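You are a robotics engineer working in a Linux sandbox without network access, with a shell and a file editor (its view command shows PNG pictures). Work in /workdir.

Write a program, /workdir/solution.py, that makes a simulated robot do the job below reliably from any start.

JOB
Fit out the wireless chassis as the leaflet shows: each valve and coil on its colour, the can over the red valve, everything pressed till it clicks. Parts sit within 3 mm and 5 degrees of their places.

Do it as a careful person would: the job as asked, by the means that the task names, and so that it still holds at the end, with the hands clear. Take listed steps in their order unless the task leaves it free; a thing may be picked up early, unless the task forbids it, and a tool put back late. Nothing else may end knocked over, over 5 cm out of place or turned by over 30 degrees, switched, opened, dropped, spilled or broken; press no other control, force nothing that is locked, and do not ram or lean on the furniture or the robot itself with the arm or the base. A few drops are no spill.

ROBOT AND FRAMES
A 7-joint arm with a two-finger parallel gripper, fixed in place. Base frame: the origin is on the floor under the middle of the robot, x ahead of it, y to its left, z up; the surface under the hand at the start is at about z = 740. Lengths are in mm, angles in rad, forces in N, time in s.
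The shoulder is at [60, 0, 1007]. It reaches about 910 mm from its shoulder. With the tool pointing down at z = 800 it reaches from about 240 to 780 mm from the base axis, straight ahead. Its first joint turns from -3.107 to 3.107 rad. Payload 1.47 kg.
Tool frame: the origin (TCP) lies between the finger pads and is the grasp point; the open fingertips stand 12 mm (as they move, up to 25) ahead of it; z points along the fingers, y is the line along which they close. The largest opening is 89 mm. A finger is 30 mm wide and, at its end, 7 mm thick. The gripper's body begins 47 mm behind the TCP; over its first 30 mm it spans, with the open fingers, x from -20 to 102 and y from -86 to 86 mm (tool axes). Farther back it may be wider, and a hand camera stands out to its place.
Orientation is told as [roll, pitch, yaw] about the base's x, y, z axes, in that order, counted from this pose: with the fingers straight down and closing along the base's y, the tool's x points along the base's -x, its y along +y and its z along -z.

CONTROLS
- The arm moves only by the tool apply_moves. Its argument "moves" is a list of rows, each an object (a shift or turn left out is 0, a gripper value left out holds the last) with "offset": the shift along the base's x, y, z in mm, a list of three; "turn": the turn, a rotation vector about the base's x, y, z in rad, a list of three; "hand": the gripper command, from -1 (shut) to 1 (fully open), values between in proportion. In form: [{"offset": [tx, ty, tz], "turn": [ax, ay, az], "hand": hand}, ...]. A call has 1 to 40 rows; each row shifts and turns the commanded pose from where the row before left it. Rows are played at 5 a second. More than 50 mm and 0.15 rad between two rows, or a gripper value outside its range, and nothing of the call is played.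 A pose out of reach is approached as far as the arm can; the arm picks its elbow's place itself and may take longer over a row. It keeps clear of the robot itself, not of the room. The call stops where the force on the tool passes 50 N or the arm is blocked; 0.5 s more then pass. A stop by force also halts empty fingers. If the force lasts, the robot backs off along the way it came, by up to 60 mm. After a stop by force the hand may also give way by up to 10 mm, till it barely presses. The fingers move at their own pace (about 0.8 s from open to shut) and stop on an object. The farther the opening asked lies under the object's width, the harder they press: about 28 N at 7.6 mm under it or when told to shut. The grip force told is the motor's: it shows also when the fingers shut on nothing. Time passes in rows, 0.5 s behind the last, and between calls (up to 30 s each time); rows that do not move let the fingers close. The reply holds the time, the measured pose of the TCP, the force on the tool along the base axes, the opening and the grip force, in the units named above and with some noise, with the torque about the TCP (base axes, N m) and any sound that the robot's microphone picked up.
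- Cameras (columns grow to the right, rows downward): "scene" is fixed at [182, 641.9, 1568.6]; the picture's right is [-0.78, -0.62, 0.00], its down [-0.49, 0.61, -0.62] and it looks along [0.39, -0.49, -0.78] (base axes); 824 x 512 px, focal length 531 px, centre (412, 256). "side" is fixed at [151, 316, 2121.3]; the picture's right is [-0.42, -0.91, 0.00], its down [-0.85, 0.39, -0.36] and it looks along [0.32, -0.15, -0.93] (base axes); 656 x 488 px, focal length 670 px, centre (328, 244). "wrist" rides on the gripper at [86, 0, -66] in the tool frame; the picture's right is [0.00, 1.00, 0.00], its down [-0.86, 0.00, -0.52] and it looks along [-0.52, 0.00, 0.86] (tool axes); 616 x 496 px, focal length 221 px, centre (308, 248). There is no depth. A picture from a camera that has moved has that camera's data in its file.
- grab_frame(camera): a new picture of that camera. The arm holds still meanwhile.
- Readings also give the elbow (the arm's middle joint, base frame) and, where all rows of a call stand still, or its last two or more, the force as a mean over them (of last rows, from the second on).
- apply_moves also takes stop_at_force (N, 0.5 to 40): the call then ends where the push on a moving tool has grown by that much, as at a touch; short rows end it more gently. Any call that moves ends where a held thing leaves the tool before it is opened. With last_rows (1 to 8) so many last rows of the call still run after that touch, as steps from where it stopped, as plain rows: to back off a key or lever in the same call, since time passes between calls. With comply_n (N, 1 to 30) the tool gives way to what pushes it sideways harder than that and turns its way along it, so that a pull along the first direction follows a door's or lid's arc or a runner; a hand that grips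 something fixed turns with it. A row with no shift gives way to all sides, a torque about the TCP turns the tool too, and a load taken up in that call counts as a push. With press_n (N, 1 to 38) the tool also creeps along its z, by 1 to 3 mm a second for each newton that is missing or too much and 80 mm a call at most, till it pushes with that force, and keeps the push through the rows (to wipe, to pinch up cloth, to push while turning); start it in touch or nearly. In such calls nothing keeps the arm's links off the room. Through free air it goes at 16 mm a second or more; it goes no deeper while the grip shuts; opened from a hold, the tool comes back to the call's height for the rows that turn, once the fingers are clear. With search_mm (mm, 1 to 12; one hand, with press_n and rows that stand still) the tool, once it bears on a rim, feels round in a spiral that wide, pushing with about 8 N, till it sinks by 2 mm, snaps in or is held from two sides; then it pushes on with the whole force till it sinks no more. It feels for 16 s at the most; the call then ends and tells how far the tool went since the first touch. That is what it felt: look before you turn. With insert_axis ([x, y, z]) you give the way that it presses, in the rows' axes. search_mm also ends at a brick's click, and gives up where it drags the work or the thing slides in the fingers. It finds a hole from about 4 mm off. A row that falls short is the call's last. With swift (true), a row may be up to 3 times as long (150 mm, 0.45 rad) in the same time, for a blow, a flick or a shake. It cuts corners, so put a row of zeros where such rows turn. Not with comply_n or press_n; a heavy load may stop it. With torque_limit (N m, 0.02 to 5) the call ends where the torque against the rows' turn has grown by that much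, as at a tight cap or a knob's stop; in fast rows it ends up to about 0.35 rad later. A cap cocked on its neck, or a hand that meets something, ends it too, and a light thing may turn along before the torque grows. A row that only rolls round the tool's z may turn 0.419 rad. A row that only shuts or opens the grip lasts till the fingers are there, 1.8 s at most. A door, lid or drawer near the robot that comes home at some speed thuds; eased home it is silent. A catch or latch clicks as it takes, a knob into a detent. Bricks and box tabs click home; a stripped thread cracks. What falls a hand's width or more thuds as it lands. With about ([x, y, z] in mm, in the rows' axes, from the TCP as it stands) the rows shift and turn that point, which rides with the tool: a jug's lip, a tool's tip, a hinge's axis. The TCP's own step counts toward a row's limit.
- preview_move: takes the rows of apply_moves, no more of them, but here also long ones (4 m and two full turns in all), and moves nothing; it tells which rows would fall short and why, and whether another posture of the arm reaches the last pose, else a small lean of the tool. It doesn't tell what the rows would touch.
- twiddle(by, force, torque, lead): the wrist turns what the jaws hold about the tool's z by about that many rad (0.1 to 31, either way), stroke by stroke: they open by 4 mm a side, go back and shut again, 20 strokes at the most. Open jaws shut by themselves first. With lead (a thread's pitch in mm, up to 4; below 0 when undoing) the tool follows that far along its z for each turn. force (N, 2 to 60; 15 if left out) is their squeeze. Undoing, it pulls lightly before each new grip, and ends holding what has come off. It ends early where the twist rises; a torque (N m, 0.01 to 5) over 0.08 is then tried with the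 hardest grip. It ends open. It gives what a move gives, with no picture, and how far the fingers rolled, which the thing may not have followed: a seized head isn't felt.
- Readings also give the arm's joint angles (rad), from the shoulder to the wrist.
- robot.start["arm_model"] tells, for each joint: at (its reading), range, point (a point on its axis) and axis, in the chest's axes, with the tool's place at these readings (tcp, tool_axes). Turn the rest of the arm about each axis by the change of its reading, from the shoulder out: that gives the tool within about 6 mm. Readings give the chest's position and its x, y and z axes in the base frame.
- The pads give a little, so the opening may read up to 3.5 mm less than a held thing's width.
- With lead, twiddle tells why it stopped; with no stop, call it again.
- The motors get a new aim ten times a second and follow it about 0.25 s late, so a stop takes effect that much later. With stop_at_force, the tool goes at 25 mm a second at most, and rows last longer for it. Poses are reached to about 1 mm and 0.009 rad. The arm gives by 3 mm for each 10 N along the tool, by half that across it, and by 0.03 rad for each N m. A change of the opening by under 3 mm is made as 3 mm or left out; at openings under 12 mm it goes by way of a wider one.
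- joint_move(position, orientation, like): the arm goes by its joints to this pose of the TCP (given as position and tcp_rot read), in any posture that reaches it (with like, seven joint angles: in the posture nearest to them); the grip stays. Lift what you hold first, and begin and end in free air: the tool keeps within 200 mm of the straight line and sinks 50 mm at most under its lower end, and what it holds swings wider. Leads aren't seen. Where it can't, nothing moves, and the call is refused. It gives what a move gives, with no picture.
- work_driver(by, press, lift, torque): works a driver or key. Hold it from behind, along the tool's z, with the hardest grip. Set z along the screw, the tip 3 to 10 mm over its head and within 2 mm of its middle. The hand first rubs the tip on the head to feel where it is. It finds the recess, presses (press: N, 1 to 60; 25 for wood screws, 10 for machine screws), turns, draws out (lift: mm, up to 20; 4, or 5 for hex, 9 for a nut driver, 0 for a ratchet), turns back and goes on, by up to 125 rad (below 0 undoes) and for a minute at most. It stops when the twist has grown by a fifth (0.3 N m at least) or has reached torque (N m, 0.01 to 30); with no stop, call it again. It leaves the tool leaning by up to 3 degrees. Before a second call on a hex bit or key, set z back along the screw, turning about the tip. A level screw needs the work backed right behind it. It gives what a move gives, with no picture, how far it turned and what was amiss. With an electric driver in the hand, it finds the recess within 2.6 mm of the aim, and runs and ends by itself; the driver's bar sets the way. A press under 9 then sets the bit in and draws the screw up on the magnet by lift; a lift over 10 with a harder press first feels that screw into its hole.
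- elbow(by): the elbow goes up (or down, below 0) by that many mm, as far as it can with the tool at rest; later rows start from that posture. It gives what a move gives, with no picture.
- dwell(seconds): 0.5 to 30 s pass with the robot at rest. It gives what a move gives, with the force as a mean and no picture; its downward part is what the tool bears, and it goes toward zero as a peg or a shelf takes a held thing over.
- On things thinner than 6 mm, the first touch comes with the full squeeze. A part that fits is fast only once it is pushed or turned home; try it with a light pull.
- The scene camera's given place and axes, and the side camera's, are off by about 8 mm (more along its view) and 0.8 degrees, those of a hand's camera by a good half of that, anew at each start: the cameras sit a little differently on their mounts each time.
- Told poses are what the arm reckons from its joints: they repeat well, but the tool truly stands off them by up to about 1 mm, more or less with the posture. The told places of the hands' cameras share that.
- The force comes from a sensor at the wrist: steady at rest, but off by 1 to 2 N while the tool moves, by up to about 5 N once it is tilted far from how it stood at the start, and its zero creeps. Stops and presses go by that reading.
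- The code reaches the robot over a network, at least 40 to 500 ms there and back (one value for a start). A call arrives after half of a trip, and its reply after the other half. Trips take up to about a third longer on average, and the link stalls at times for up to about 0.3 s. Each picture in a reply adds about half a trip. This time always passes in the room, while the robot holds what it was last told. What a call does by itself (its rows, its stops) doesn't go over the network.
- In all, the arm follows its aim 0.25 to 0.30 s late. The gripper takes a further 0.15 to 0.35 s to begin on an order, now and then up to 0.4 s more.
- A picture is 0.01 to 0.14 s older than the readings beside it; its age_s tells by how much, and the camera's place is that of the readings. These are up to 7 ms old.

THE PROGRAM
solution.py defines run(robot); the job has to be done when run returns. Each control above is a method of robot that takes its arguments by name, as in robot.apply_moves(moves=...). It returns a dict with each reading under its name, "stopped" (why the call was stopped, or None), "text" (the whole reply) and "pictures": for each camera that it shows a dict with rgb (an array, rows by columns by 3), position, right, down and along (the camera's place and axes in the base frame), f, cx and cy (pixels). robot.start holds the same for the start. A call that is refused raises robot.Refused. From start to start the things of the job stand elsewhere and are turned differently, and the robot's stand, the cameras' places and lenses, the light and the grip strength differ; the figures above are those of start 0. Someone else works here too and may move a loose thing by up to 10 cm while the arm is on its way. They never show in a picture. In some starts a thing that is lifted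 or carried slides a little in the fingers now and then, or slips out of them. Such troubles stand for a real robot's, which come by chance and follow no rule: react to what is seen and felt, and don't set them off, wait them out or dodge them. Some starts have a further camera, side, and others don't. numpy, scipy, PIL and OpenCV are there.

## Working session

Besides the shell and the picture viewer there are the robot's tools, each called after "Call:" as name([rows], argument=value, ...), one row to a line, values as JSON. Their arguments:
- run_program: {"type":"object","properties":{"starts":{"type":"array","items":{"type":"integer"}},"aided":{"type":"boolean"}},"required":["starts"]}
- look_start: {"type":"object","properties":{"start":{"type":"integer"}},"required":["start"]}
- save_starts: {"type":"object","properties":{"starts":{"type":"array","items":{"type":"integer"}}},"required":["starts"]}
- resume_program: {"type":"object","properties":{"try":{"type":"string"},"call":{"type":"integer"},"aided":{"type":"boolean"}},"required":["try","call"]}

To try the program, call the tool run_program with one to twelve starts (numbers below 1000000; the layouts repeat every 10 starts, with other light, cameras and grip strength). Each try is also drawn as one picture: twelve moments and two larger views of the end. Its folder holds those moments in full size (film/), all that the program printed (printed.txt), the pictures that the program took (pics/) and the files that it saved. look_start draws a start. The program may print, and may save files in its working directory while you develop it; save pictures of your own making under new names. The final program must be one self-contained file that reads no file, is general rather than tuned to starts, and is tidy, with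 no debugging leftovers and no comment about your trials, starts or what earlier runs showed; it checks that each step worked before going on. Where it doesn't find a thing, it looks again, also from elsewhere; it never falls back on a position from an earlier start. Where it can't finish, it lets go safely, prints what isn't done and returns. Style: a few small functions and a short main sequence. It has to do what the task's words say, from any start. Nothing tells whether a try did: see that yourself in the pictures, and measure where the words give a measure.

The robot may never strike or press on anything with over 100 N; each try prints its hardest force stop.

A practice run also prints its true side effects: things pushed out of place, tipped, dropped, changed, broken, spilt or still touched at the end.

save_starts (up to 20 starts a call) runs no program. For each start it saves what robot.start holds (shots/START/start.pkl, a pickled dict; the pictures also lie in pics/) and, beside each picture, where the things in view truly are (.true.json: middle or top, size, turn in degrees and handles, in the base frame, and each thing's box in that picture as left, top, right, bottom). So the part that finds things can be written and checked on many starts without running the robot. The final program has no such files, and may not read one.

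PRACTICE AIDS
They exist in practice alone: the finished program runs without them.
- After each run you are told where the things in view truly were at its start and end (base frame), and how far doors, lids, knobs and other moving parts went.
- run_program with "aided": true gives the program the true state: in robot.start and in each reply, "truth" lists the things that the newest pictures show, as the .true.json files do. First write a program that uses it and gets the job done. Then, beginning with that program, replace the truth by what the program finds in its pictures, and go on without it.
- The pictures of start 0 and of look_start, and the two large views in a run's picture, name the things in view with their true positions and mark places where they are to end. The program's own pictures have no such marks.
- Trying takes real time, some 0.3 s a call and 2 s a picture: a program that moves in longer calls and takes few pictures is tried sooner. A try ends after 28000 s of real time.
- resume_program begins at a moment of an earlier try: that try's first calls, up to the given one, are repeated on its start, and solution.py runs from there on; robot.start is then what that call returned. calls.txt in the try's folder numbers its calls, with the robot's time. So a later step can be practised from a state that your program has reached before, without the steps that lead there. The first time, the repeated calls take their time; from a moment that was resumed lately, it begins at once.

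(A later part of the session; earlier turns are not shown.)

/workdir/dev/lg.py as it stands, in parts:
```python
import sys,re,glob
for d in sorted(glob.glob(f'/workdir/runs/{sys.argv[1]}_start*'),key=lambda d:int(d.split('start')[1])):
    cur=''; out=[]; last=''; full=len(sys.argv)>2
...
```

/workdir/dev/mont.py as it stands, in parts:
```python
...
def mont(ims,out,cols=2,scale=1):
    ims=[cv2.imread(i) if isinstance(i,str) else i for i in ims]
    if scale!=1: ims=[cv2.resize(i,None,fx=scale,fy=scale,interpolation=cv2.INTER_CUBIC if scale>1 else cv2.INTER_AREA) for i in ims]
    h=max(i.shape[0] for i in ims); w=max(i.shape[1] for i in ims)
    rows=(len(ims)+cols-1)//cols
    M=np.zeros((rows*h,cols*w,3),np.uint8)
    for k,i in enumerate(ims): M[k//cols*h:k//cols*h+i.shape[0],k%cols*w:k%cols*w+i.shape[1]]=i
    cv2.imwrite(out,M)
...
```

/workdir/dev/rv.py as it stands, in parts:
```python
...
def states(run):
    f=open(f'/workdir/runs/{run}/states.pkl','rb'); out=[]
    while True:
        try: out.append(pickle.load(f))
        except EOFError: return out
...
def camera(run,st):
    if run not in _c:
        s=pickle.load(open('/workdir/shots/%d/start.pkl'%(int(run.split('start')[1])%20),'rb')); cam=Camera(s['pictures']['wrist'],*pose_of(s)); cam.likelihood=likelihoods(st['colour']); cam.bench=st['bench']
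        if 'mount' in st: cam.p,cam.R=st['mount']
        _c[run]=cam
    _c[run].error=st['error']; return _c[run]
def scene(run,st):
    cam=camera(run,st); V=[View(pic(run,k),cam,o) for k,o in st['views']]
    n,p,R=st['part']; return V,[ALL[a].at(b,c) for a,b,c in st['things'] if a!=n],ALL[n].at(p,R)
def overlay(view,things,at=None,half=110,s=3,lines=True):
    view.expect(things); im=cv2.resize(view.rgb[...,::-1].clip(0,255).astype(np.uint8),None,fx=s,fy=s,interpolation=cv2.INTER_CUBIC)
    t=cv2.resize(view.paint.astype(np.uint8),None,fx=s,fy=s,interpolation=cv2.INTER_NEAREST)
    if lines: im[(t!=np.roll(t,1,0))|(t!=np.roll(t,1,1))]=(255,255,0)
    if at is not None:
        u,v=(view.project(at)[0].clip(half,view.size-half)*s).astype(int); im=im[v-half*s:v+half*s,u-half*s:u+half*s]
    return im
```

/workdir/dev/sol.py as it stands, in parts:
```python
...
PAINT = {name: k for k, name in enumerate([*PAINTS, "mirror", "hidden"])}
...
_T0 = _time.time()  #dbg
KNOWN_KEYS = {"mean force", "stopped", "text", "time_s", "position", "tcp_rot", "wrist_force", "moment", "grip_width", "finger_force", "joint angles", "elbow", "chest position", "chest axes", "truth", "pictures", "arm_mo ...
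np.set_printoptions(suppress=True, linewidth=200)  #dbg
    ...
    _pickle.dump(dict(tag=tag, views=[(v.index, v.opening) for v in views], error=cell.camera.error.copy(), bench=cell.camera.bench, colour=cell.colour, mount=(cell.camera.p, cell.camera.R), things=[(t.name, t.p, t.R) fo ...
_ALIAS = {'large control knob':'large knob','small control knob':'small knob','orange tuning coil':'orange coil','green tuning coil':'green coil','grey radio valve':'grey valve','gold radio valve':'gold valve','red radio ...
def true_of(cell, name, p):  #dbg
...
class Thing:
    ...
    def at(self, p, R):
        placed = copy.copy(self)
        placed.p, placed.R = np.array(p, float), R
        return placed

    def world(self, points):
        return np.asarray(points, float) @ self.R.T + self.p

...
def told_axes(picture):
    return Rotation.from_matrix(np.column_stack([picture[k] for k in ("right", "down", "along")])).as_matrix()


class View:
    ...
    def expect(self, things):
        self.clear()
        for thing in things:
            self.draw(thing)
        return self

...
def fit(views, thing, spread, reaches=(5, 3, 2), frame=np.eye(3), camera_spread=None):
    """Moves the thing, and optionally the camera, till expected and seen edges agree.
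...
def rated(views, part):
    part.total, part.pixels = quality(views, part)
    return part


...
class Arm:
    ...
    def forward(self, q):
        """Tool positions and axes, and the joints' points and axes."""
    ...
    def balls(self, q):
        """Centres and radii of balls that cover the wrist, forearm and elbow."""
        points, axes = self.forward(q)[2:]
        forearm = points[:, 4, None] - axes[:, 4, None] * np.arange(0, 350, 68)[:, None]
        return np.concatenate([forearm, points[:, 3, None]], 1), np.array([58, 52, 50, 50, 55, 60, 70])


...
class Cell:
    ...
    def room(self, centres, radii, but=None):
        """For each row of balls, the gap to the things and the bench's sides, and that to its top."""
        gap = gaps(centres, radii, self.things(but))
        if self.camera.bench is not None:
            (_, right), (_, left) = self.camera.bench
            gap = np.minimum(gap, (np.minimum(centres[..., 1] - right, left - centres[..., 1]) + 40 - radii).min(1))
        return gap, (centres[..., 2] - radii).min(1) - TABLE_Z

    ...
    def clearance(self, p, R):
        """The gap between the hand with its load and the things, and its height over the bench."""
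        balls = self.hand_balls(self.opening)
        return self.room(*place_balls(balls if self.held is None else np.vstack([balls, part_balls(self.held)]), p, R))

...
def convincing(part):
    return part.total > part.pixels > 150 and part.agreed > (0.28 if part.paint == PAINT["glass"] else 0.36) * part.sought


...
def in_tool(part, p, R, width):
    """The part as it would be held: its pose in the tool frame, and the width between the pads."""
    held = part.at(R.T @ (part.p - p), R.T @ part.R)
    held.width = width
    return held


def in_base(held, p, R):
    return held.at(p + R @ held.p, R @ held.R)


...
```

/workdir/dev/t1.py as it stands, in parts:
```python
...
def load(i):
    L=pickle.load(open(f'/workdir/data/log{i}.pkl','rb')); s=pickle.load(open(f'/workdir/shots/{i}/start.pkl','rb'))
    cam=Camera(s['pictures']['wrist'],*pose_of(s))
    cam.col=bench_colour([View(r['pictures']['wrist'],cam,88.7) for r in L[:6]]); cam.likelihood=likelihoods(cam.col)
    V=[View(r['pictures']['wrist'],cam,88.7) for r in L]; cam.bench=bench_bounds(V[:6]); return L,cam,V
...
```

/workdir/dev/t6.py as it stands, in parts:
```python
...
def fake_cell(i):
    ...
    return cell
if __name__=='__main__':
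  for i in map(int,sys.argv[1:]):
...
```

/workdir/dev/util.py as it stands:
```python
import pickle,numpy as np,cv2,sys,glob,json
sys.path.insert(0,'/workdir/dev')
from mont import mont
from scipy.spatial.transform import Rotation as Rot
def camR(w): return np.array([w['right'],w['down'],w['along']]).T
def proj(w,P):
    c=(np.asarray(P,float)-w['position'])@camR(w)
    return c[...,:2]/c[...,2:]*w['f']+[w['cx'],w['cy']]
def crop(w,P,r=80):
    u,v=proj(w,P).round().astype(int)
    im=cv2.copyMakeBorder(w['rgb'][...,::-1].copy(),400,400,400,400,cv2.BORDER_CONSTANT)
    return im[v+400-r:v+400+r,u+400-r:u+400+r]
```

Call:
run_program(starts=[20,21,22,23,24,25,26,27,28,29], aided=true)

```text
start 20: the program ran to its end; ended at 1130 s after 603 calls; force stops 0; side effects: none; picture: runs/011_start20/film.png
truly, at the start (base frame, mm): wireless chassis middle [563.0, 57.0, 792.0], turned -90.0 degrees; red radio valve middle [593.0, -338.0, 789.0], turned -167.0 degrees; gold radio valve middle [427.0, -161.0, 755.0], turned -56.0 degrees; grey radio valve middle [761.0, -49.0, 755.0], turned -85.0 degrees; large glass valve middle [733.0, -138.0, 759.0], turned -31.0 degrees; slim glass valve middle [602.0, -246.0, 759.0], turned 52.0 degrees; green tuning coil middle [705.0, 298.0, 755.0], turned 78.0 degrees; orange tuning coil middle [664.0, 507.0, 755.0], turned -7.0 degrees; small control knob middle [462.0, 511.0, 750.0], turned -66.0 degrees; large control knob middle [747.0, 45.0, 750.0], turned -159.0 degrees; small control knob middle [420.0, 131.0, 750.0], turned 121.0 degrees; screening can middle [595.0, 436.0, 762.0], turned -11.0 degrees
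truly, at the end (base frame, mm): wireless chassis middle [563.0, 57.0, 792.0], turned -90.0 degrees; red radio valve middle [566.0, 175.0, 825.0], turned -88.0 degrees; gold radio valve middle [624.0, 108.0, 825.0], turned 5.0 degrees; grey radio valve middle [560.0, 103.0, 825.0], turned 98.0 degrees; large glass valve middle [559.0, 27.0, 831.0], turned -121.0 degrees; slim glass valve middle [555.0, -51.0, 828.0], turned -127.0 degrees; green tuning coil middle [628.0, 176.0, 811.0], turned 115.0 degrees; orange tuning coil middle [625.0, 38.0, 806.0], turned -175.0 degrees; small control knob middle [499.0, -43.0, 796.0], turned -150.0 degrees; large control knob middle [499.0, 57.0, 796.0], turned 141.0 degrees; small control knob middle [498.0, 157.0, 796.0], turned 136.0 degrees; screening can middle [566.0, 175.0, 824.0], turned 176.0 degrees; wireless leaflet middle [938.0, 12.0, 873.0], turned -96.0 degrees
Setback: the green coil does not go onto its fitting.
All parts are pressed home.

start 21: the program ran to its end; ended at 1271 s after 628 calls; force stops 0; side effects: none; picture: runs/011_start21/film.png
truly, at the start (base frame, mm): wireless chassis middle [507.0, 10.0, 792.0], turned -161.0 degrees; red radio valve middle [720.0, -246.0, 755.0], turned -158.0 degrees; gold radio valve middle [504.0, -356.0, 755.0], turned -150.0 degrees; grey radio valve middle [735.0, -172.0, 755.0], turned -66.0 degrees; large glass valve middle [732.0, -315.0, 759.0], turned -10.0 degrees; slim glass valve middle [636.0, -401.0, 754.0], turned 0.0 degrees; green tuning coil middle [606.0, 241.0, 755.0], turned 134.0 degrees; orange tuning coil middle [654.0, 394.0, 755.0], turned 66.0 degrees; small control knob middle [585.0, 427.0, 750.0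], turned 96.0 degrees; large control knob middle [711.0, 195.0, 750.0], turned 34.0 degrees; small control knob middle [756.0, 263.0, 750.0], turned 133.0 degrees; screening can middle [409.0, 318.0, 762.0], turned 4.0 degrees
truly, at the end (base frame, mm): wireless chassis middle [507.0, 10.0, 792.0], turned -161.0 degrees; red radio valve middle [620.0, 44.0, 825.0], turned -152.0 degrees; gold radio valve middle [574.0, -33.0, 825.0], turned -133.0 degrees; grey radio valve middle [549.0, 27.0, 825.0], turned 135.0 degrees; large glass valve middle [477.0, 4.0, 831.0], turned -146.0 degrees; slim glass valve middle [402.0, -17.0, 828.0], turned -158.0 degrees; green tuning coil middle [639.0, -15.0, 811.0], turned -174.0 degrees; orange tuning coil middle [507.0, -55.0, 806.0], turned 25.0 degrees; small control knob middle [391.0, 38.0, 796.0], turned -19.0 degrees; large control knob middle [486.0, 71.0, 796.0], turned -20.0 degrees; small control knob middle [581.0, 103.0, 796.0], turned 116.0 degrees; screening can middle [620.0, 44.0, 824.0], turned 154.0 degrees; wireless leaflet middle [926.0, 124.0, 873.0], turned -100.0 degrees; valve rack middle [618.0, -280.0, 748.0], turned -90.0 degrees
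Setback: the small knob slipped out of the fingers.
All parts are pressed home.

start 22: the program ran to its end; ended at 1087 s after 611 calls; force stops 0; side effects: none; picture: runs/011_start22/film.png
truly, at the start (base frame, mm): wireless chassis middle [525.0, 118.0, 792.0], turned 3.0 degrees; red radio valve middle [623.0, -64.0, 755.0], turned -128.0 degrees; gold radio valve middle [497.0, -54.0, 755.0], turned -60.0 degrees; grey radio valve middle [599.0, -385.0, 755.0], turned -101.0 degrees; large glass valve middle [504.0, -148.0, 759.0], turned -75.0 degrees; slim glass valve middle [706.0, -383.0, 754.0], turned -79.0 degrees; green tuning coil middle [523.0, 426.0, 755.0], turned -11.0 degrees; orange tuning coil middle [794.0, 431.0, 755.0], turned -172.0 degrees; small control knob middle [776.0, 273.0, 750.0], turned -83.0 degrees; large control knob middle [574.0, 313.0, 750.0], turned 136.0 degrees; small control knob middle [691.0, 345.0, 750.0], turned -101.0 degrees; screening can middle [374.0, 304.0, 762.0], turned 88.0 degrees
truly, at the end (base frame, mm): wireless chassis middle [525.0, 118.0, 792.0], turned 3.0 degrees; red radio valve middle [407.0, 116.0, 825.0], turned 93.0 degrees; gold radio valve middle [472.0, 177.0, 825.0], turned -90.0 degrees; grey radio valve middle [479.0, 113.0, 825.0], turned -171.0 degrees; large glass valve middle [555.0, 115.0, 831.0], turned -99.0 degrees; slim glass valve middle [633.0, 114.0, 828.0], turned 51.0 degrees; green tuning coil middle [404.0, 178.0, 811.0], turned -170.0 degrees; orange tuning coil middle [542.0, 180.0, 806.0], turned -139.0 degrees; small control knob middle [628.0, 58.0, 796.0], turned 166.0 degrees; large control knob middle [528.0, 54.0, 796.0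], turned 111.0 degrees; small control knob middle [428.0, 49.0, 796.0], turned -119.0 degrees; screening can middle [407.0, 116.0, 824.0], turned 169.0 degrees
Setback: the other small knob did not come down on the bench.
All parts are pressed home.

start 23: the program ran to its end; ended at 1129 s after 613 calls; force stops 0; side effects: none; picture: runs/011_start23/film.png
truly, at the start (base frame, mm): wireless chassis middle [542.0, 16.0, 792.0], turned 100.0 degrees; red radio valve middle [528.0, -490.0, 755.0], turned 71.0 degrees; gold radio valve middle [515.0, -187.0, 755.0], turned -122.0 degrees; grey radio valve middle [477.0, -406.0, 765.0], turned -155.0 degrees; large glass valve middle [713.0, -244.0, 759.0], turned 43.0 degrees; slim glass valve middle [403.0, -322.0, 754.0], turned -92.0 degrees; green tuning coil middle [727.0, -45.0, 755.0], turned -19.0 degrees; orange tuning coil middle [518.0, 445.0, 755.0], turned -76.0 degrees; small control knob middle [719.0, 36.0, 750.0], turned -58.0 degrees; large control knob middle [740.0, 124.0, 750.0], turned -160.0 degrees; small control knob middle [513.0, 219.0, 750.0], turned -121.0 degrees; screening can middle [803.0, 331.0, 762.0], turned 150.0 degrees
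truly, at the end (base frame, mm): wireless chassis middle [542.0, 16.0, 792.0], turned 100.0 degrees; red radio valve middle [557.0, -101.0, 825.0], turned -177.0 degrees; gold radio valve middle [489.0, -44.0, 825.0], turned -123.0 degrees; grey radio valve middle [551.0, -29.0, 825.0], turned -177.0 degrees; large glass valve middle [541.0, 46.0, 831.0], turned 150.0 degrees; slim glass valve middle [532.0, 124.0, 828.0], turned -132.0 degrees; green tuning coil middle [496.0, -111.0, 811.0], turned -65.0 degrees; orange tuning coil middle [477.0, 25.0, 806.0], turned -145.0 degrees; small control knob middle [621.0, -72.0, 796.0], turned -65.0 degrees; large control knob middle [605.0, 27.0, 796.0], turned -125.0 degrees; small control knob middle [588.0, 125.0, 796.0], turned -143.0 degrees; screening can middle [557.0, -101.0, 824.0], turned 19.0 degrees; valve rack middle [507.0, -330.0, 748.0], turned -94.0 degrees; wireless leaflet middle [913.0, -110.0, 873.0], turned -80.0 degrees
Setback: the arm found no way to look at the large valve.
Setback: the arm found no way to look at the large valve.
Setback: the arm found no way to look at the large valve.
Setback: the arm found no way to look at the large valve.
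Setback: the arm found no way to look over the bench.
Setback: the can did not come down on the bench.
Setback: the arm found no way there.
Setback: the can did not come down on the bench.
Setback: the can did not come down on the bench.
All parts are pressed home.

start 24: the program ran to its end; ended at 1082 s after 594 calls; force stops 0; side effects: none; picture: runs/011_start24/film.png
truly, at the start (base frame, mm): wireless chassis middle [456.0, -7.0, 792.0], turned 9.0 degrees; red radio valve middle [503.0, -278.0, 755.0], turned -150.0 degrees; gold radio valve middle [642.0, -418.0, 755.0], turned -175.0 degrees; grey radio valve middle [693.0, -156.0, 755.0], turned -4.0 degrees; large glass valve middle [530.0, -403.0, 759.0], turned -72.0 degrees; slim glass valve middle [725.0, -42.0, 754.0], turned -43.0 degrees; green tuning coil middle [681.0, 76.0, 755.0], turned -59.0 degrees; orange tuning coil middle [737.0, 330.0, 755.0], turned -134.0 degrees; small control knob middle [719.0, 158.0, 750.0], turned 40.0 degrees; large control knob middle [483.0, 493.0, 750.0], turned 35.0 degrees; small control knob middle [614.0, 248.0, 750.0], turned -176.0 degrees; screening can middle [418.0, 201.0, 762.0], turned 58.0 degrees
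truly, at the end (base frame, mm): wireless chassis middle [455.0, -7.0, 792.0], turned 9.0 degrees; red radio valve middle [338.0, -22.0, 825.0], turned 129.0 degrees; gold radio valve middle [396.0, 46.0, 825.0], turned 69.0 degrees; grey radio valve middle [410.0, -16.0, 825.0], turned 162.0 degrees; large glass valve middle [486.0, -6.0, 831.0], turned -101.0 degrees; slim glass valve middle [563.0, 3.0, 828.0], turned 73.0 degrees; green tuning coil middle [328.0, 39.0, 811.0], turned -74.0 degrees; orange tuning coil middle [465.0, 57.0, 806.0], turned -94.0 degrees; small control knob middle [564.0, -54.0, 796.0], turned -30.0 degrees; large control knob middle [466.0, -70.0, 796.0], turned -79.0 degrees; small control knob middle [367.0, -86.0, 796.0], turned 94.0 degrees; screening can middle [338.0, -22.0, 824.0], turned 87.0 degrees
All parts are pressed home.

start 25: the program ran to its end; ended at 1310 s after 631 calls; force stops 0; side effects: none; picture: runs/011_start25/film.png
truly, at the start (base frame, mm): wireless chassis middle [429.0, 23.0, 792.0], turned -81.0 degrees; red radio valve middle [477.0, -293.0, 755.0], turned 88.0 degrees; gold radio valve middle [749.0, -238.0, 755.0], turned -13.0 degrees; grey radio valve middle [576.0, -433.0, 755.0], turned -155.0 degrees; large glass valve middle [682.0, -80.0, 759.0], turned 48.0 degrees; slim glass valve middle [454.0, -190.0, 754.0], turned 80.0 degrees; green tuning coil middle [656.0, 97.0, 755.0], turned 162.0 degrees; orange tuning coil middle [747.0, 237.0, 755.0], turned 46.0 degrees; small control knob middle [662.0, 26.0, 750.0], turned -64.0 degrees; large control knob middle [833.0, 353.0, 750.0], turned 72.0 degrees; small control knob middle [758.0, 134.0, 750.0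], turned 76.0 degrees; screening can middle [452.0, 306.0, 762.0], turned 47.0 degrees; valve rack middle [612.0, -300.0, 748.0], turned -90.0 degrees
truly, at the end (base frame, mm): wireless chassis middle [429.0, 23.0, 792.0], turned -80.0 degrees; red radio valve middle [414.0, 140.0, 825.0], turned -110.0 degrees; gold radio valve middle [482.0, 82.0, 825.0], turned 132.0 degrees; grey radio valve middle [420.0, 68.0, 825.0], turned -168.0 degrees; large glass valve middle [430.0, -8.0, 831.0], turned 141.0 degrees; slim glass valve middle [439.0, -85.0, 828.0], turned -68.0 degrees; green tuning coil middle [475.0, 150.0, 811.0], turned 155.0 degrees; orange tuning coil middle [494.0, 13.0, 806.0], turned 129.0 degrees; small control knob middle [350.0, 111.0, 796.0], turned -80.0 degrees; large control knob middle [366.0, 12.0, 796.0], turned 143.0 degrees; small control knob middle [383.0, -87.0, 796.0], turned 135.0 degrees; screening can middle [414.0, 140.0, 824.0], turned 136.0 degrees
Setback: the fingers did not close on the small knob as they should.
Setback: the grey valve slipped out of the fingers.
All parts are pressed home.

start 26: the program ran to its end; ended at 1131 s after 557 calls; force stops 0; side effects: none; picture: runs/011_start26/film.png
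truly, at the start (base frame, mm): wireless chassis middle [480.0, 62.0, 792.0], turned 17.0 degrees; red radio valve middle [558.0, -172.0, 766.0], turned -172.0 degrees; gold radio valve middle [599.0, -381.0, 755.0], turned -176.0 degrees; grey radio valve middle [652.0, -400.0, 755.0], turned 50.0 degrees; large glass valve middle [433.0, -182.0, 759.0], turned -75.0 degrees; slim glass valve middle [717.0, -97.0, 754.0], turned 165.0 degrees; green tuning coil middle [418.0, 272.0, 755.0], turned 83.0 degrees; orange tuning coil middle [527.0, 293.0, 755.0], turned 30.0 degrees; small control knob middle [425.0, 353.0, 750.0], turned -95.0 degrees; large control knob middle [739.0, 60.0, 750.0], turned 14.0 degrees; small control knob middle [660.0, 439.0, 750.0], turned 13.0 degrees; screening can middle [615.0, 572.0, 762.0], turned -143.0 degrees
truly, at the end (base frame, mm): wireless chassis middle [480.0, 62.0, 792.0], turned 17.0 degrees; red radio valve middle [366.0, 31.0, 825.0], turned 159.0 degrees; gold radio valve middle [413.0, 106.0, 825.0], turned 90.0 degrees; grey radio valve middle [436.0, 46.0, 825.0], turned -150.0 degrees; large glass valve middle [509.0, 67.0, 831.0], turned 144.0 degrees; slim glass valve middle [585.0, 86.0, 828.0], turned -54.0 degrees; green tuning coil middle [347.0, 90.0, 811.0], turned 57.0 degrees; orange tuning coil middle [480.0, 127.0, 806.0], turned -44.0 degrees; small control knob middle [594.0, 30.0, 796.0], turned -117.0 degrees; large control knob middle [498.0, 0.0, 796.0], turned 73.0 degrees; small control knob middle [403.0, -29.0, 796.0], turned -102.0 degrees; screening can middle [366.0, 31.0, 824.0], turned 145.0 degrees; valve rack middle [535.0, -209.0, 748.0], turned -106.0 degrees
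All parts are pressed home.

start 27: the program ran to its end; ended at 1254 s after 591 calls; force stops 0; side effects: none; picture: runs/011_start27/film.png
truly, at the start (base frame, mm): wireless chassis middle [499.0, -14.0, 792.0], turned -3.0 degrees; red radio valve middle [474.0, -340.0, 755.0], turned 118.0 degrees; gold radio valve middle [709.0, -403.0, 755.0], turned -57.0 degrees; grey radio valve middle [750.0, -114.0, 755.0], turned -147.0 degrees; large glass valve middle [741.0, -279.0, 759.0], turned -84.0 degrees; slim glass valve middle [648.0, -162.0, 754.0], turned 180.0 degrees; green tuning coil middle [627.0, 421.0, 755.0], turned -165.0 degrees; orange tuning coil middle [785.0, 386.0, 755.0], turned 148.0 degrees; small control knob middle [390.0, 274.0, 750.0], turned -86.0 degrees; large control knob middle [620.0, 305.0, 750.0], turned -104.0 degrees; small control knob middle [484.0, 314.0, 750.0], turned -67.0 degrees; screening can middle [383.0, 193.0, 762.0], turned -73.0 degrees; valve rack middle [609.0, -291.0, 748.0], turned -101.0 degrees
truly, at the end (base frame, mm): wireless chassis middle [498.0, -13.0, 792.0], turned -3.0 degrees; red radio valve middle [380.0, -3.0, 825.0], turned -60.0 degrees; gold radio valve middle [451.0, 51.0, 825.0], turned -38.0 degrees; grey radio valve middle [452.0, -13.0, 825.0], turned 89.0 degrees; large glass valve middle [528.0, -19.0, 831.0], turned -119.0 degrees; slim glass valve middle [606.0, -27.0, 828.0], turned 156.0 degrees; green tuning coil middle [384.0, 58.0, 811.0], turned 139.0 degrees; orange tuning coil middle [521.0, 47.0, 806.0], turned -119.0 degrees; small control knob middle [595.0, -83.0, 796.0], turned -126.0 degrees; large control knob middle [495.0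, -77.0, 796.0], turned 176.0 degrees; small control knob middle [395.0, -72.0, 796.0], turned -152.0 degrees; screening can middle [380.0, -3.0, 824.0], turned -164.0 degrees; valve rack middle [609.0, -291.0, 748.0], turned -101.0 degrees
All parts are pressed home.

start 28: the program ran to its end; ended at 1172 s after 600 calls; force stops 0; side effects: none; picture: runs/011_start28/film.png
truly, at the start (base frame, mm): wireless chassis middle [483.0, 128.0, 792.0], turned -178.0 degrees; red radio valve middle [488.0, -105.0, 755.0], turned 116.0 degrees; gold radio valve middle [755.0, -124.0, 755.0], turned 51.0 degrees; grey radio valve middle [700.0, -258.0, 755.0], turned -95.0 degrees; large glass valve middle [601.0, -258.0, 769.0], turned -140.0 degrees; slim glass valve middle [746.0, -37.0, 754.0], turned -119.0 degrees; green tuning coil middle [736.0, 74.0, 755.0], turned 21.0 degrees; orange tuning coil middle [452.0, 265.0, 755.0], turned -18.0 degrees; small control knob middle [584.0, 322.0, 750.0], turned -31.0 degrees; large control knob middle [719.0, 190.0, 750.0], turned -135.0 degrees; small control knob middle [696.0, 434.0, 750.0], turned -89.0 degrees; screening can middle [696.0, 317.0, 762.0], turned -128.0 degrees; valve rack middle [612.0, -200.0, 748.0], turned -90.0 degrees
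truly, at the end (base frame, mm): wireless chassis middle [483.0, 128.0, 792.0], turned -178.0 degrees; red radio valve middle [601.0, 128.0, 825.0], turned -23.0 degrees; gold radio valve middle [535.0, 68.0, 825.0], turned 172.0 degrees; grey radio valve middle [529.0, 132.0, 825.0], turned 120.0 degrees; large glass valve middle [453.0, 131.0, 831.0], turned -59.0 degrees; slim glass valve middle [375.0, 133.0, 828.0], turned 96.0 degrees; green tuning coil middle [603.0, 66.0, 811.0], turned 81.0 degrees; orange tuning coil middle [465.0, 66.0, 806.0], turned -64.0 degrees; small control knob middle [581.0, 195.0, 796.0], turned -45.0 degrees; large control knob middle [481.0, 192.0, 796.0], turned 175.0 degrees; small control knob middle [381.0, 189.0, 796.0], turned 170.0 degrees; screening can middle [601.0, 128.0, 824.0], turned -36.0 degrees; wireless leaflet middle [927.0, 10.0, 873.0], turned -95.0 degrees; valve rack middle [612.0, -200.0, 748.0], turned -90.0 degrees
All parts are pressed home.

start 29: the program ran to its end; ended at 1322 s after 585 calls; force stops 0; side effects: none; picture: runs/011_start29/film.png
truly, at the start (base frame, mm): wireless chassis middle [465.0, 36.0, 792.0], turned -52.0 degrees; red radio valve middle [730.0, -315.0, 755.0], turned -54.0 degrees; gold radio valve middle [740.0, -242.0, 755.0], turned -21.0 degrees; grey radio valve middle [445.0, -400.0, 755.0], turned -85.0 degrees; large glass valve middle [438.0, -238.0, 759.0], turned -115.0 degrees; slim glass valve middle [704.0, 72.0, 754.0], turned -68.0 degrees; green tuning coil middle [565.0, 315.0, 755.0], turned -58.0 degrees; orange tuning coil middle [610.0, 447.0, 755.0], turned 84.0 degrees; small control knob middle [393.0, 367.0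, 750.0], turned 136.0 degrees; large control knob middle [663.0, 254.0, 750.0], turned 7.0 degrees; small control knob middle [658.0, 546.0, 750.0], turned 173.0 degrees; screening can middle [471.0, 463.0, 762.0], turned 1.0 degrees; valve rack middle [533.0, -271.0, 748.0], turned -104.0 degrees
truly, at the end (base frame, mm): wireless chassis middle [464.0, 36.0, 792.0], turned -52.0 degrees; red radio valve middle [394.0, 131.0, 825.0], turned 149.0 degrees; gold radio valve middle [482.0, 113.0, 825.0], turned 136.0 degrees; grey radio valve middle [434.0, 70.0, 825.0], turned -6.0 degrees; large glass valve middle [480.0, 10.0, 831.0], turned -99.0 degrees; slim glass valve middle [525.0, -54.0, 828.0], turned 54.0 degrees; green tuning coil middle [443.0, 169.0, 811.0], turned -40.0 degrees; orange tuning coil middle [525.0, 58.0, 806.0], turned -145.0 degrees; small control knob middle [476.0, -83.0, 796.0], turned 60.0 degrees; large control knob middle [414.0, -4.0, 796.0], turned -82.0 degrees; small control knob middle [352.0, 74.0, 796.0], turned -169.0 degrees; screening can middle [394.0, 131.0, 824.0], turned 162.0 degrees
All parts are pressed home.
```

```bash
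cd /workdir && python3 dev/lg.py 011 | grep -v "route None" | cut -c1-170; grep -c "route None" runs/011_start*/log.txt | tr '\n' ' '
```

```text
== 011_start20
 663 SETBACK the green coil does not go onto its fitting T26.4 P[-1.3 3.2 30.8]r e e e off30.9 T21.4 P[ 5.5 -2.1 23.7]r e off23.8 T15. P[4.7 4.7 1.5]r off1
 914 slid [ 0.2 -1.3 4.4] 0.5 30.0
1212 slid [-5.9 0.9 -1.9] -4.1 43.6
1282 END []
== 011_start21
 281 slip at [679. 312. 788.] 0.0
 281 SETBACK the small knob slipped out of the fingers
 596 slid [-0.4 -0.5 -2.6] -0.1 30.1
 736 slid [2.5 0.5 5.4] -1.9 30.4
 776 slid [ 0.4 -0.3 3.3] 1.0 30.1
1104 slid [ 3.1 0.9 -3.1] 1.1 28.4
1358 END []
== 011_start22
 356 SETBACK the other small knob did not come down on the bench
 710 slid [-0.8 1.9 2.1] -6.4 29.9
 804 slid [0.6 0.8 4.4] 0.4 30.4
 878 slid [ 0.4 -0.3 3.9] -2.0 30.4
 912 slid [-1.2 -1.1 3.1] 0.5 29.9
 958 slid [-4.8 -0.6 1.9] 0.9 28.1
1182 slid [ 4.6 -0.3 -9.3] -7.0 43.2
1188 END []
== 011_start23
 360 slid [-6.3 -0.1 3.7] -0.2 26.7
 409 route 4 [ 0.883 1.051 0.031 0.941 -0.311 1.375 -0.824]
 418 slid [-2.7 -0.3 3.3] -1.6 29.9
 545 slid [ 3.9 0.1 -4.7] 0.4 29.3
 578 slid [-0.4 0.4 -2.9] 0.4 29.6
 850 slid [-0.1 0.9 4. ] 1.0 29.9
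 980 slid [-2.2 -1.1 3.7] -1.7 40.3
 993 SETBACK the arm found no way to look at the large valve
 999 SETBACK the arm found no way to look at the large valve
1005 SETBACK the arm found no way to look at the large valve
1011 SETBACK the arm found no way to look at the large valve
1023 SETBACK the arm found no way to look over the bench
1119 slid [-1.2 -0.3 -1.9] -5.4 39.7
1157 SETBACK the can did not come down on the bench
1158 SETBACK the arm found no way there
1166 SETBACK the can did not come down on the bench
1269 END []
== 011_start24
 352 slid [ 6.9 -0. -5.6] -0.9 26.4
 356 slid [-6.7 -0.1 3.9] 0.1 26.4
 371 slid [ 5.2 0.1 -3.9] -0.8 26.4
 387 other small knob q 4.9 1502 T-4.1 P[ 0.4 0.6 -0.6] e e e off4.8 T-3.2 P[ 0.3 -0. 0. ] e e e off3.9 top 24 top 38!
1037 slid [-4.4 -1.6 4.2] 3.3 39.7
1112 slid [-2.8 -0.6 1. ] -0.9 43.7
1145 slid [ 2.4 0.2 -2.6] -4.8 43.7
1177 END []
== 011_start25
 348 SETBACK the fingers did not close on the small knob as they should
 398 slid [ 4.3 -0.1 -3.6] -0.2 26.3
 614 route 3 [0.035 1.035 0. 0.972 0.29 1.492 0.232]
 619 refused [ 0.031 0.775 -0.005 1.225 0.291 1.499 0.227] [ 0.55 0.96 -0. 1.17 -0.92 1.76 2.31] it found no way there; nothing moved
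 619 route 2 [ 0.031 0.775 -0.005 1.225 0.291 1.499 0.227]
 620 refused [ 0.031 0.775 -0.005 1.225 0.291 1.499 0.227] [ 0.55 0.96 -0. 1.17 -0.92 1.76 2.31] it found no way there; nothing moved
 620 route 3 [ 0.031 0.775 -0.005 1.225 0.291 1.499 0.227]
 713 slip at [ 520. -425. 794.] 0.0
 713 SETBACK the grey valve slipped out of the fingers
1079 slid [-4. 0.5 3.6] 1.0 28.1
1208 slid [ 1.3 -2. -3.5] 0.6 39.6
1262 slid [-1.8 0.1 -1.5] -5.0 40.0
1297 slid [-4. -1.3 2. ] -1.1 43.7
1358 slid [-0.1 -0.1 2.8] 0.5 43.3
1363 END []
== 011_start26
 399 slid [-1. -0.2 3.7] 0.1 26.4
 630 first gold valve stand
1218 END []
== 011_start27
1300 slid [ 1.5 0.2 -1.6] -4.6 43.1
1320 END []
== 011_start28
1163 slid [ 2.9 -0.5 -4. ] 1.7 43.1
1294 END []
== 011_start29
 492 slid [ 1.3 -0. 1. ] 4.6 30.0
 634 slid [-4.6 -0.2 2.5] -0.1 30.0
 867 slid [-0.5 0.2 5. ] 0.1 30.0
1115 slid [-0.8 -0. -3.6] 1.2 27.9
1287 slid [-5.6 -0.7 4.8] 6.2 43.2
1335 slid [-3.7 -0.6 5. ] 3.1 42.9
1417 slid [ 3.5 -0.5 -2.9] 1.7 42.9
1422 can q 3.4 5867 T8.1 P[-3.4 -4.6 -2. ]r off-2.2 T38. P[-7.7 -8. -6.4]r e e off-6.7 T37.3 P[-5.5 -7.9 -6.3]r off-4.5!
1423 END []
runs/011_start20/log.txt:0 runs/011_start21/log.txt:0 runs/011_start22/log.txt:0 runs/011_start23/log.txt:87 runs/011_start24/log.txt:0 runs/011_start25/log.txt:0 runs/011_start26/log.txt:0 runs/011_start27/log.txt:0 runs/011_start28/log.txt:0 runs/011_start29/log.txt:0 
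```

```bash
cd /workdir && sh() { awk -v a=$2 -v b=$3 '$1>=a && $1<=b' runs/011_start$1/log.txt | grep -v -E "reply stopped in row [0-9]+: touch|flip|route None|shade|eased" | sed 's/  */ /g' | cut -c1-150; echo; }; sh 20 560 664 | tail -36; sh 29 1375 1425
```

```text
 566 reply {'the tool went since the first touch': [-1.4, 1.7, -4.2]}
 566 pressed [-1.3 3.2 30.8] [0.6 4.1 5.1] [-0.66, 0.47, 7.77] gap 7.0 rim
 571 in hand green coil [624.6 182.3 838.3] tilt 1 az 45 q -1.3 px 6668 edges 0.20 | err [ -0.4 -13.7 25.3] tilt 30
 571 slid [0. 0. 0.] 0.0 29.6
 571 off [-1.4 3.2 30.9] 
 574 in hand green coil [623.1 181.9 837.5] tilt 3 az 63 q -1.3 px 6571 edges 0.14 | err [ 0.1 -13.1 24.5] tilt 30
 574 slid [0. 0. 0.] 0.0 29.6
 574 chassis [0.1 0.1 0. ] 376 0.46
 577 touched [-0.3 0.1 21.4] [0. 2.5 0. ]
 600 reply {'the tool went since the first touch': [4.4, -1.3, -6.1]}
 600 pressed [ 5.5 -2.1 23.7] [0.6 3. 3.7] [-0.83, 0.58, 7.07] gap 7.0 rim
 602 in hand green coil [632.5 175.4 832.7] tilt 4 az -89 q -2.0 px 6653 edges 0.19 | err [ 0.5 -20.6 21.7] tilt 54
 602 slid [0. 0. 0.] 0.0 29.2
 602 off [ 5.8 -2. 23.8] 
 604 in hand green coil [630.4 174.9 838.9] tilt 2 az -87 q -2.0 px 6566 edges 0.17 | err [ 0.4 -20.1 20.9] tilt 53
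 604 slid [0. 0. 0.] 0.0 29.2
 605 chassis [-0.1 0.3 0. ] 449 0.53
 609 touched [ 0.4 -0.7 15. ] [-0.1 0.1 0.1]
 623 reply stopped in row 6: it sank and bears again, or is held from two sides {'the tool went since the first touch': [4.1, 5.6, -22.1]}
 623 pressed [4.7 4.7 1.5] [-0.7 0.1 1. ] [-0.86, -0.63, 9.04] gap 7.0 rim
 623 in hand green coil [631.9 180.4 812.6] tilt 9 az -85 q -1.3 px 6969 edges 0.16 | err [ 0.9 -27.6 12.6] tilt 86
 623 slid [0. 0. 0.] 0.0 29.2
 623 off [4.6 5.6 1.6] 
 626 in hand green coil [632. 181.8 845.4] tilt 10 az -85 q -1.8 px 6832 edges 0.11 | err [ 1. -26.2 11.4] tilt 86
 626 slid [0. 0. 0.] 0.0 29.2
 626 chassis [-0.3 -0.3 0. ] 412 0.49
 632 touched [ 0.9 0.2 11.2] [-0.4 0.1 0.3]
 657 reply {'the tool went since the first touch': [4.2, -2.9, 0.0]}
 657 pressed [ 5.2 -2.4 19.7] [3.6 5.1 8.2] [0.01, 1.38, 7.23] gap 7.0 rim
 661 in hand green coil [632.8 173.7 829.4] tilt 2 az -109 q -1.2 px 6818 edges 0.14 | err [ -0.2 -24.3 14.4] tilt 78
 661 slid [0. 0. 0.] 0.0 29.2
 661 off [ 5.5 -2.2 19.7] 
 663 SETBACK the green coil does not go onto its fitting
 664 low path 16 top 82.0

1387 reply {'the tool went since the first touch': [-3.6, -2.2, -1.4]}
1387 pressed [-7.7 -8. -6.4] [ 3.1 2.4 10.5] [-1.63, -0.04, 6.02] gap 4.0 rim
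1392 in hand can [390. 125.5 815.8] tilt 6 az -126 q 4.4 px 7235 edges 0.27 | err [-4. -5.5 -9.2] tilt 1
1392 slid [0. 0. 0.] 0.0 42.9
1392 off [-7. -8. -6.7] 
1399 in hand can [384.3 120.6 901.9] tilt 5 az -124 q 2.7 px 7811 edges 0.59 | err [-4.7 -7.4 -8.1] tilt 1
1399 slid [-0.7 0.2 -0.5] 4.0 42.9
1399 chassis [-0.5 -0.7 0. ] 409 0.58
1404 touched [-1. -1.5 37.3] [-2.4 -3.2 -0.1]
1416 reply stopped in row 6: it sank and bears again, or is held from two sides {'the tool went since the first touch': [-1.7, 0.3, -10.9], 'heard': '
1416 pressed [-5.5 -7.9 -6.3] [0.4 0. 0.4] [-1.45, -1.48, 4.12] gap 4.0 rim
1417 in hand can [390.9 127. 817.6] tilt 3 az -119 q 5.4 px 11775 edges 0.71 | err [-3.1 -4. -6.4] tilt 0
1417 slid [ 3.5 -0.5 -2.9] 1.7 42.9
1417 off [-3.8 -4. -4.5] snap
1422 SEATED can snap q 3.4 5867
1422 model can [394.6 130.9 822.1] tilt 0 az 0 q 5.4 px 11775 edges 0.71 | err [ 0.6 -0.1 -1.9] tilt 0
1423 END []
```

```bash
cd /workdir && sh() { awk -v a=$2 -v b=$3 '$1>=a && $1<=b' runs/011_start$1/log.txt | grep -v -E "reply stopped in row [0-9]+: touch|flip|route None|shade|eased" | sed 's/  */ /g' | cut -c1-150; echo; }; grep "route None" runs/011_start23/log.txt | cut -c6- | uniq -c; sh 23 1140 1175; sh 22 335 358
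```

```text
     87    route None [-1.536  1.124  0.881  2.396 -0.552 -0.787 -0.771]
1141 at grasp [-1.1 0.7 -0.2] [0.1 0.3 0.7] slant -126 spare 18
1143 closed 43.2 [0.1 0.1 0.7] 27.6
1144 held can [803.9 333.6 762. ] tilt 90 az -30 q 5.2 px 10167 edges 0.72 | err [-0.1 0.6 -0. ] tilt 90
1144 misjudged [-1.3 -0. 2. ]
1146 low path 16 top 12.0
1153 in hand can [599.4 341.2 779.4] tilt 90 az -60 q 3.4 px 6133 edges 0.14 | err [ 0.4 2.2 12.4] tilt 90
1153 slid [0. 0. 0.] 0.0 42.9
1156 touched [ 0.3 0.1 12.8] [0.5 0.1 1.4]
1157 SETBACK the can did not come down on the bench
1158 SETBACK the arm found no way there
1159 low path 3 top 26.0
1163 in hand can [599.6 342.5 781.3] tilt 91 az -60 q 3.4 px 5901 edges 0.17 | err [-0.4 2.5 13.3] tilt 90
1163 slid [0. 0. 0.] 0.0 42.9
1166 touched [ 0.1 -0.3 12.9] [0.5 0.1 1.5]
1166 SETBACK the can did not come down on the bench
1168 low path 3 top 26.0
1171 in hand can [600. 340.8 780.2] tilt 90 az -60 q 3.0 px 5986 edges 0.15 | err [ 0. 0.8 13.2] tilt 91
1171 slid [0. 0. 0.] 0.0 42.9
1174 touched [ 0.3 0.5 13.1] [0.3 0.3 1.2]
1175 SETBACK the can did not come down on the bench

 337 at grasp [0.1 0.3 0. ] [ 0.1 0.1 -0.3] slant 50 spare 18
 339 closed 26.8 [ 0.1 0. -0.1] 27.8
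 340 held other small knob [774.3 271.8 750. ] tilt 0 az -105 q 4.9 px 2072 edges 0.76 | err [-0.7 -0.2 -0. ] tilt 0
 340 misjudged [ 0.6 0.4 -1.3]
 343 low path 26 top 11.0
 352 in hand other small knob [420.3 330.1 766.9] tilt 0 az -47 q 4.0 px 1769 edges 0.89 | err [ 0.3 0.1 -1.1] tilt 0
 352 slid [-1.3 -0.5 1.4] -0.1 26.8
 355 touched [ 0.4 0.1 11.3] [ 0.5 -0.5 0.2]
 356 SETBACK the other small knob did not come down on the bench
 357 low path 4 top 26.0
```

```bash
cd /workdir/dev && cat > h1.py <<'E'
from rv import *
import collections
AL={'large control knob':'large knob','small control knob':'small knob','orange tuning coil':'orange coil','green tuning coil':'green coil','grey radio valve':'grey valve','gold radio valve':'gold valve','red radio valve':'red valve','slim glass valve':'slim valve','large glass valve':'large valve','screening can':'can'}
def truth(st):
    n,p,R=st['part']; ts=[t for t in st['truth'] or [] if AL.get(t['name'])==n.replace('other ','')]
    return min(ts,key=lambda t:np.linalg.norm(p-t['centre'])) if ts else None
def handpose(run,st):
    cam=camera(run,st); f=sorted(glob.glob(f'/workdir/runs/{run}/pics/*_wrist.json'),key=lambda s:int(s.split('/')[-1].split('_')[0]))[st['views'][0][0]]
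    j={a:np.array(b) for a,b in json.load(open(f)).items()}; R=told_axes(j)@cam.R.T; return j['position']-R@cam.p,R
if __name__=='__main__':
  big=[]; small=collections.defaultdict(list)
  for d in sorted(glob.glob(f'/workdir/runs/{sys.argv[1]}_start*')):
    run=d.split('/')[-1]; last=None
    for st in states(run):
        if st['tag'] not in('held','hand'): continue
        t=truth(st)
        if t is None: continue
        p,R=handpose(run,st); loc=R.T@(np.array(t['centre'])-p); n,pp,RR=st['part']
        dt=t['tilt']-np.degrees(np.arccos(RR[2,2].clip(-1,1)))
        if st['tag']=='hand':
            s=loc-last
            if np.linalg.norm(s)>3.5: big.append(f"{run[-2:]} {n[:9]} {s.round().astype(int)}")
        last=loc
  print(len(big),'; '.join(big))
E
python3 h1.py 011; cd ..; grep -h touched runs/011_start*/log.txt | sed 's/\].*//' | awk '{print int($NF+100.5)-100}' | sort -n | uniq -c | awk '{printf "%s:%s ",$2,$1}'; cat > dev/k3.py <<'E'
from t6 import *
from rv import states
cell=fake_cell(13); st=states('011_start23')[-25]; cell.camera.bench=st['bench']
q=np.array([[-1.536,1.124,0.881,2.396,-0.552,-0.787,-0.771]]); cell.opening=89; cell.q=q[0]
p,R=cell.arm.forward(q)[:2]; print(p.round(),R[0,:,2].round(2),cell.clearance(p,R),cell.room(*cell.arm.balls(q)),cell.arm.balls(q)[0].round()[0,[0,-1]],cell.camera.bench.ravel())
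E
cd dev; python3 k3.py
```

```text
13 20 green coi [-16   1  30]; 20 green coi [-5 -1 -5]; 20 green coi [-2  0 -8]; 20 gold valv [0 1 5]; 21 grey valv [4 0 5]; 21 grey valv [1 0 4]; 22 gold valv [2 0 3]; 22 red valve [1 0 4]; 22 slim valv [-6  1  2]; 22 can [ 1  1 -7]; 23 can [ 8  0 11]; 24 can [  2  -1 -11]; 29 gold valv [0 0 5]
-7:2 -6:2 -5:1 -4:4 -3:15 -2:17 -1:32 0:102 1:19 2:5 3:20 4:18 5:18 6:7 7:6 8:10 9:1 10:2 11:2 13:3 15:1 21:1 26:1 37:1 38:1 [[ 581. -222.  825.]] [ 0.95  0.   -0.32] (array([34.74649056]), array([48.3413748])) (array([332.71849509]), array([53.47798125])) [[ 330. -169.  851.]
 [ 110. -277. 1103.]] [ 210. -690. 1060.  600.]
```

```bash
cd /workdir && sh() { awk -v a=$2 -v b=$3 '$1>=a && $1<=b' runs/011_start$1/log.txt | grep -v -E "reply stopped in row [0-9]+: touch|flip|route None|shade|eased" | sed 's/  */ /g' | cut -c1-150; echo; }; sh 20 520 562; cd dev; cat > h2.py <<'E'
from h1 import *
ims=[]
for run,nm,ks in (('011_start20','green coil',(2,3,4)),('011_start29','can',(-8,-7,-6,-5)),('011_start23','can',(0,1))):
    S=[s for s in states(run) if s['part'][0]==nm and s['tag'] in('held','hand')]
    for k in ks:
        V,things,part=scene(run,S[k]); im=overlay(V[0],things+[part],None,s=2); ims.append(im[240:900,290:940])
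mont(ims,'v/a.png',3,0.6)
E
python3 h2.py
```

```text
 524 look24 green coil [480.9 320.4 765. ] tilt 0 az 0 q 3.9 px 3643 edges 0.75 | err [-0.1 0.4 0. ] tilt 0
 525 green coil seat
 531 at grasp [-0.1 -0.3 -0.4] [ 0.2 0. -0.6] slant 0 spare 18
 532 closed 30.0 [-0.2 0.1 -0.5] 28.0
 533 held green coil [481.3 320.4 765. ] tilt 0 az -180 q 3.9 px 3643 edges 0.75 | err [0.3 0.4 0. ] tilt 0
 533 misjudged [ 0.5 0.4 -1.8]
 534 low path 17 top 82.0
 539 in hand green coil [627.5 178.6 843.3] tilt 1 az -91 q -1.3 px 6742 edges 0.17 | err [ 0.5 -14.4 28.3] tilt 23
 539 slid [0. 0. 0.] 0.0 29.6
 539 chassis [-0.9 -0.2 0. ] 405 0.49
 542 touched [-0.3 1.1 26.4] [-0.5 1.4 0.2]
```

View /workdir/dev/v/a.png

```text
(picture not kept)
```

```bash
cd /workdir/dev && cat > h3.py <<'E'
from h1 import *
import sol
def cases(pat):
  for d in sorted(glob.glob(f'/workdir/runs/{pat}')):
    run=d.split('/')[-1]; S=[s for s in states(run) if s['tag'] in('held','hand')]
    for a,b in zip(S,S[1:]):
        if a['tag']=='held' and b['tag']=='hand' and truth(b) and truth(a):
            if handpose(run,a)[1][2,2]<-0.995 and a['part'][2][2,2]>0.99 and truth(b)['centre'][2]>795: yield run,a,b
def prep(run,a,b):
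    Va,Ta,pa=scene(run,a); Vb,Tb,pb=scene(run,b); va=Va[0].expect(Ta); vb=Vb[0].expect(Tb)
    return va,vb,pa
def variant(va,vb,pa,spread,reaches=(10,6,3,2),rot=False):
    f=lambda v,p: rated([v],fit([v],p,spread,reaches,v.hand.R))
    held=in_tool(pa,va.hand.p,va.hand.R,0); ref=in_tool(f(va,pa),va.hand.p,va.hand.R,0)
    start=ref if rot else held.at(ref.p,held.R)
    s=f(vb,in_base(start,vb.hand.p,vb.hand.R)); n=in_tool(s,vb.hand.p,vb.hand.R,0)
    return held.at(held.p+n.p-start.p,n.R@start.R.T@held.R) if convincing(s) else held,held
if __name__=='__main__':
  res=collections.defaultdict(lambda:collections.defaultdict(list))
  for run,a,b in cases(sys.argv[1]):
    va,vb,pa=prep(run,a,b); t=truth(b); loc=vb.hand.R.T@(np.array(t['centre'])-vb.hand.p)
    if t['tilt']>8: continue
    kind=pa.name.split()[-1] if pa.paint!=PAINT['glass'] else 'glass'
    for nm,kw in dict(now=dict(spread=(3,.7,3,.002,.04,.002)),rot=dict(spread=(3,.7,3,.002,.04,.002),rot=True),norot=dict(spread=(3,.7,3,0,0,0)),tight=dict(spread=(0.5,.3,4,0,0.003,0)),zonly=dict(spread=(0,0,4,0,0,0))).items():
        h,held=variant(va,vb,pa,**kw); foot=h.world(-Z*h.length/2)-(loc+Z*h.length/2)
        res[kind][nm].append(foot)
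    res[kind]['none'].append(held.world(-Z*h.length/2)-(loc+Z*h.length/2))
  for k,v in res.items(): print(k,len(v['now']),' | '.join(f"{n} x{np.sqrt(np.mean(np.array(e)[:,0]**2)):.1f}/{np.abs(np.array(e)[:,0]).max():.1f} y{np.abs(np.array(e)[:,1]).max():.1f} z{np.abs(np.array(e)[:,2]).max():.1f}" for n,e in v.items()))
E
export OMP_NUM_THREADS=1 OPENBLAS_NUM_THREADS=1; (python3 h3.py "011_start2[0-4]" > /tmp/k1.txt 2>&1 & python3 h3.py "011_start2[5-9]" > /tmp/k2.txt 2>&1; wait); cat /tmp/k1.txt /tmp/k2.txt
```

```text
knob 15 now x2.2/6.5 y1.7 z4.0 | rot x2.2/6.5 y1.7 z4.0 | norot x2.3/6.5 y1.7 z4.0 | tight x1.2/3.2 y1.5 z1.1 | zonly x1.2/3.2 y1.6 z1.0 | none x1.2/3.2 y1.6 z0.8
coil 10 now x1.1/2.0 y1.3 z0.8 | rot x1.0/2.0 y1.3 z1.0 | norot x0.9/1.6 y1.3 z1.4 | tight x0.8/1.4 y1.2 z1.6 | zonly x0.9/1.6 y1.4 z1.4 | none x0.9/1.6 y1.4 z2.5
valve 15 now x1.1/2.1 y2.0 z0.8 | rot x0.9/1.8 y2.1 z0.8 | norot x0.9/1.8 y2.0 z0.7 | tight x0.9/2.0 y1.9 z0.9 | zonly x0.9/1.7 y1.8 z0.8 | none x0.9/1.7 y1.8 z4.8
glass 10 now x1.8/4.8 y1.1 z1.1 | rot x1.8/4.8 y1.2 z1.1 | norot x0.9/1.9 y1.1 z1.2 | tight x0.7/1.1 y1.3 z1.3 | zonly x0.8/1.3 y1.1 z1.9 | none x0.8/1.3 y1.1 z2.3
can 5 now x1.4/2.4 y1.1 z2.4 | rot x1.5/1.9 y1.1 z2.3 | norot x1.6/2.5 y1.2 z2.1 | tight x0.8/1.2 y0.9 z0.8 | zonly x0.8/1.7 y1.1 z0.4 | none x0.8/1.7 y1.1 z0.4
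knob 15 now x0.9/1.8 y1.4 z2.4 | rot x0.9/1.8 y1.4 z2.4 | norot x0.8/1.9 y1.4 z2.4 | tight x0.6/1.1 y1.2 z1.3 | zonly x0.6/1.4 y1.5 z1.4 | none x0.6/1.4 y1.5 z2.0
coil 10 now x1.9/5.2 y1.5 z2.7 | rot x2.3/6.6 y1.5 z2.7 | norot x1.0/1.8 y1.4 z0.8 | tight x1.0/1.7 y1.4 z0.6 | zonly x1.1/1.9 y1.4 z0.6 | none x1.1/1.9 y1.4 z0.7
valve 15 now x1.1/2.0 y1.7 z0.9 | rot x0.9/2.0 y1.7 z0.9 | norot x0.9/2.0 y1.7 z0.7 | tight x0.9/2.1 y1.5 z0.8 | zonly x0.9/1.9 y1.7 z1.3 | none x0.9/1.9 y1.7 z4.9
glass 10 now x1.3/2.1 y1.0 z1.2 | rot x1.4/3.0 y1.0 z1.2 | norot x1.2/2.1 y1.0 z1.7 | tight x1.0/1.8 y1.6 z2.4 | zonly x1.0/1.8 y1.6 z3.5 | none x1.0/1.8 y1.6 z1.0
can 5 now x2.2/4.1 y1.2 z1.8 | rot x1.3/1.9 y1.2 z1.8 | norot x2.1/3.9 y1.3 z2.1 | tight x1.3/2.6 y1.4 z0.7 | zonly x1.3/2.0 y1.5 z0.2 | none x1.3/2.0 y1.5 z0.2
```

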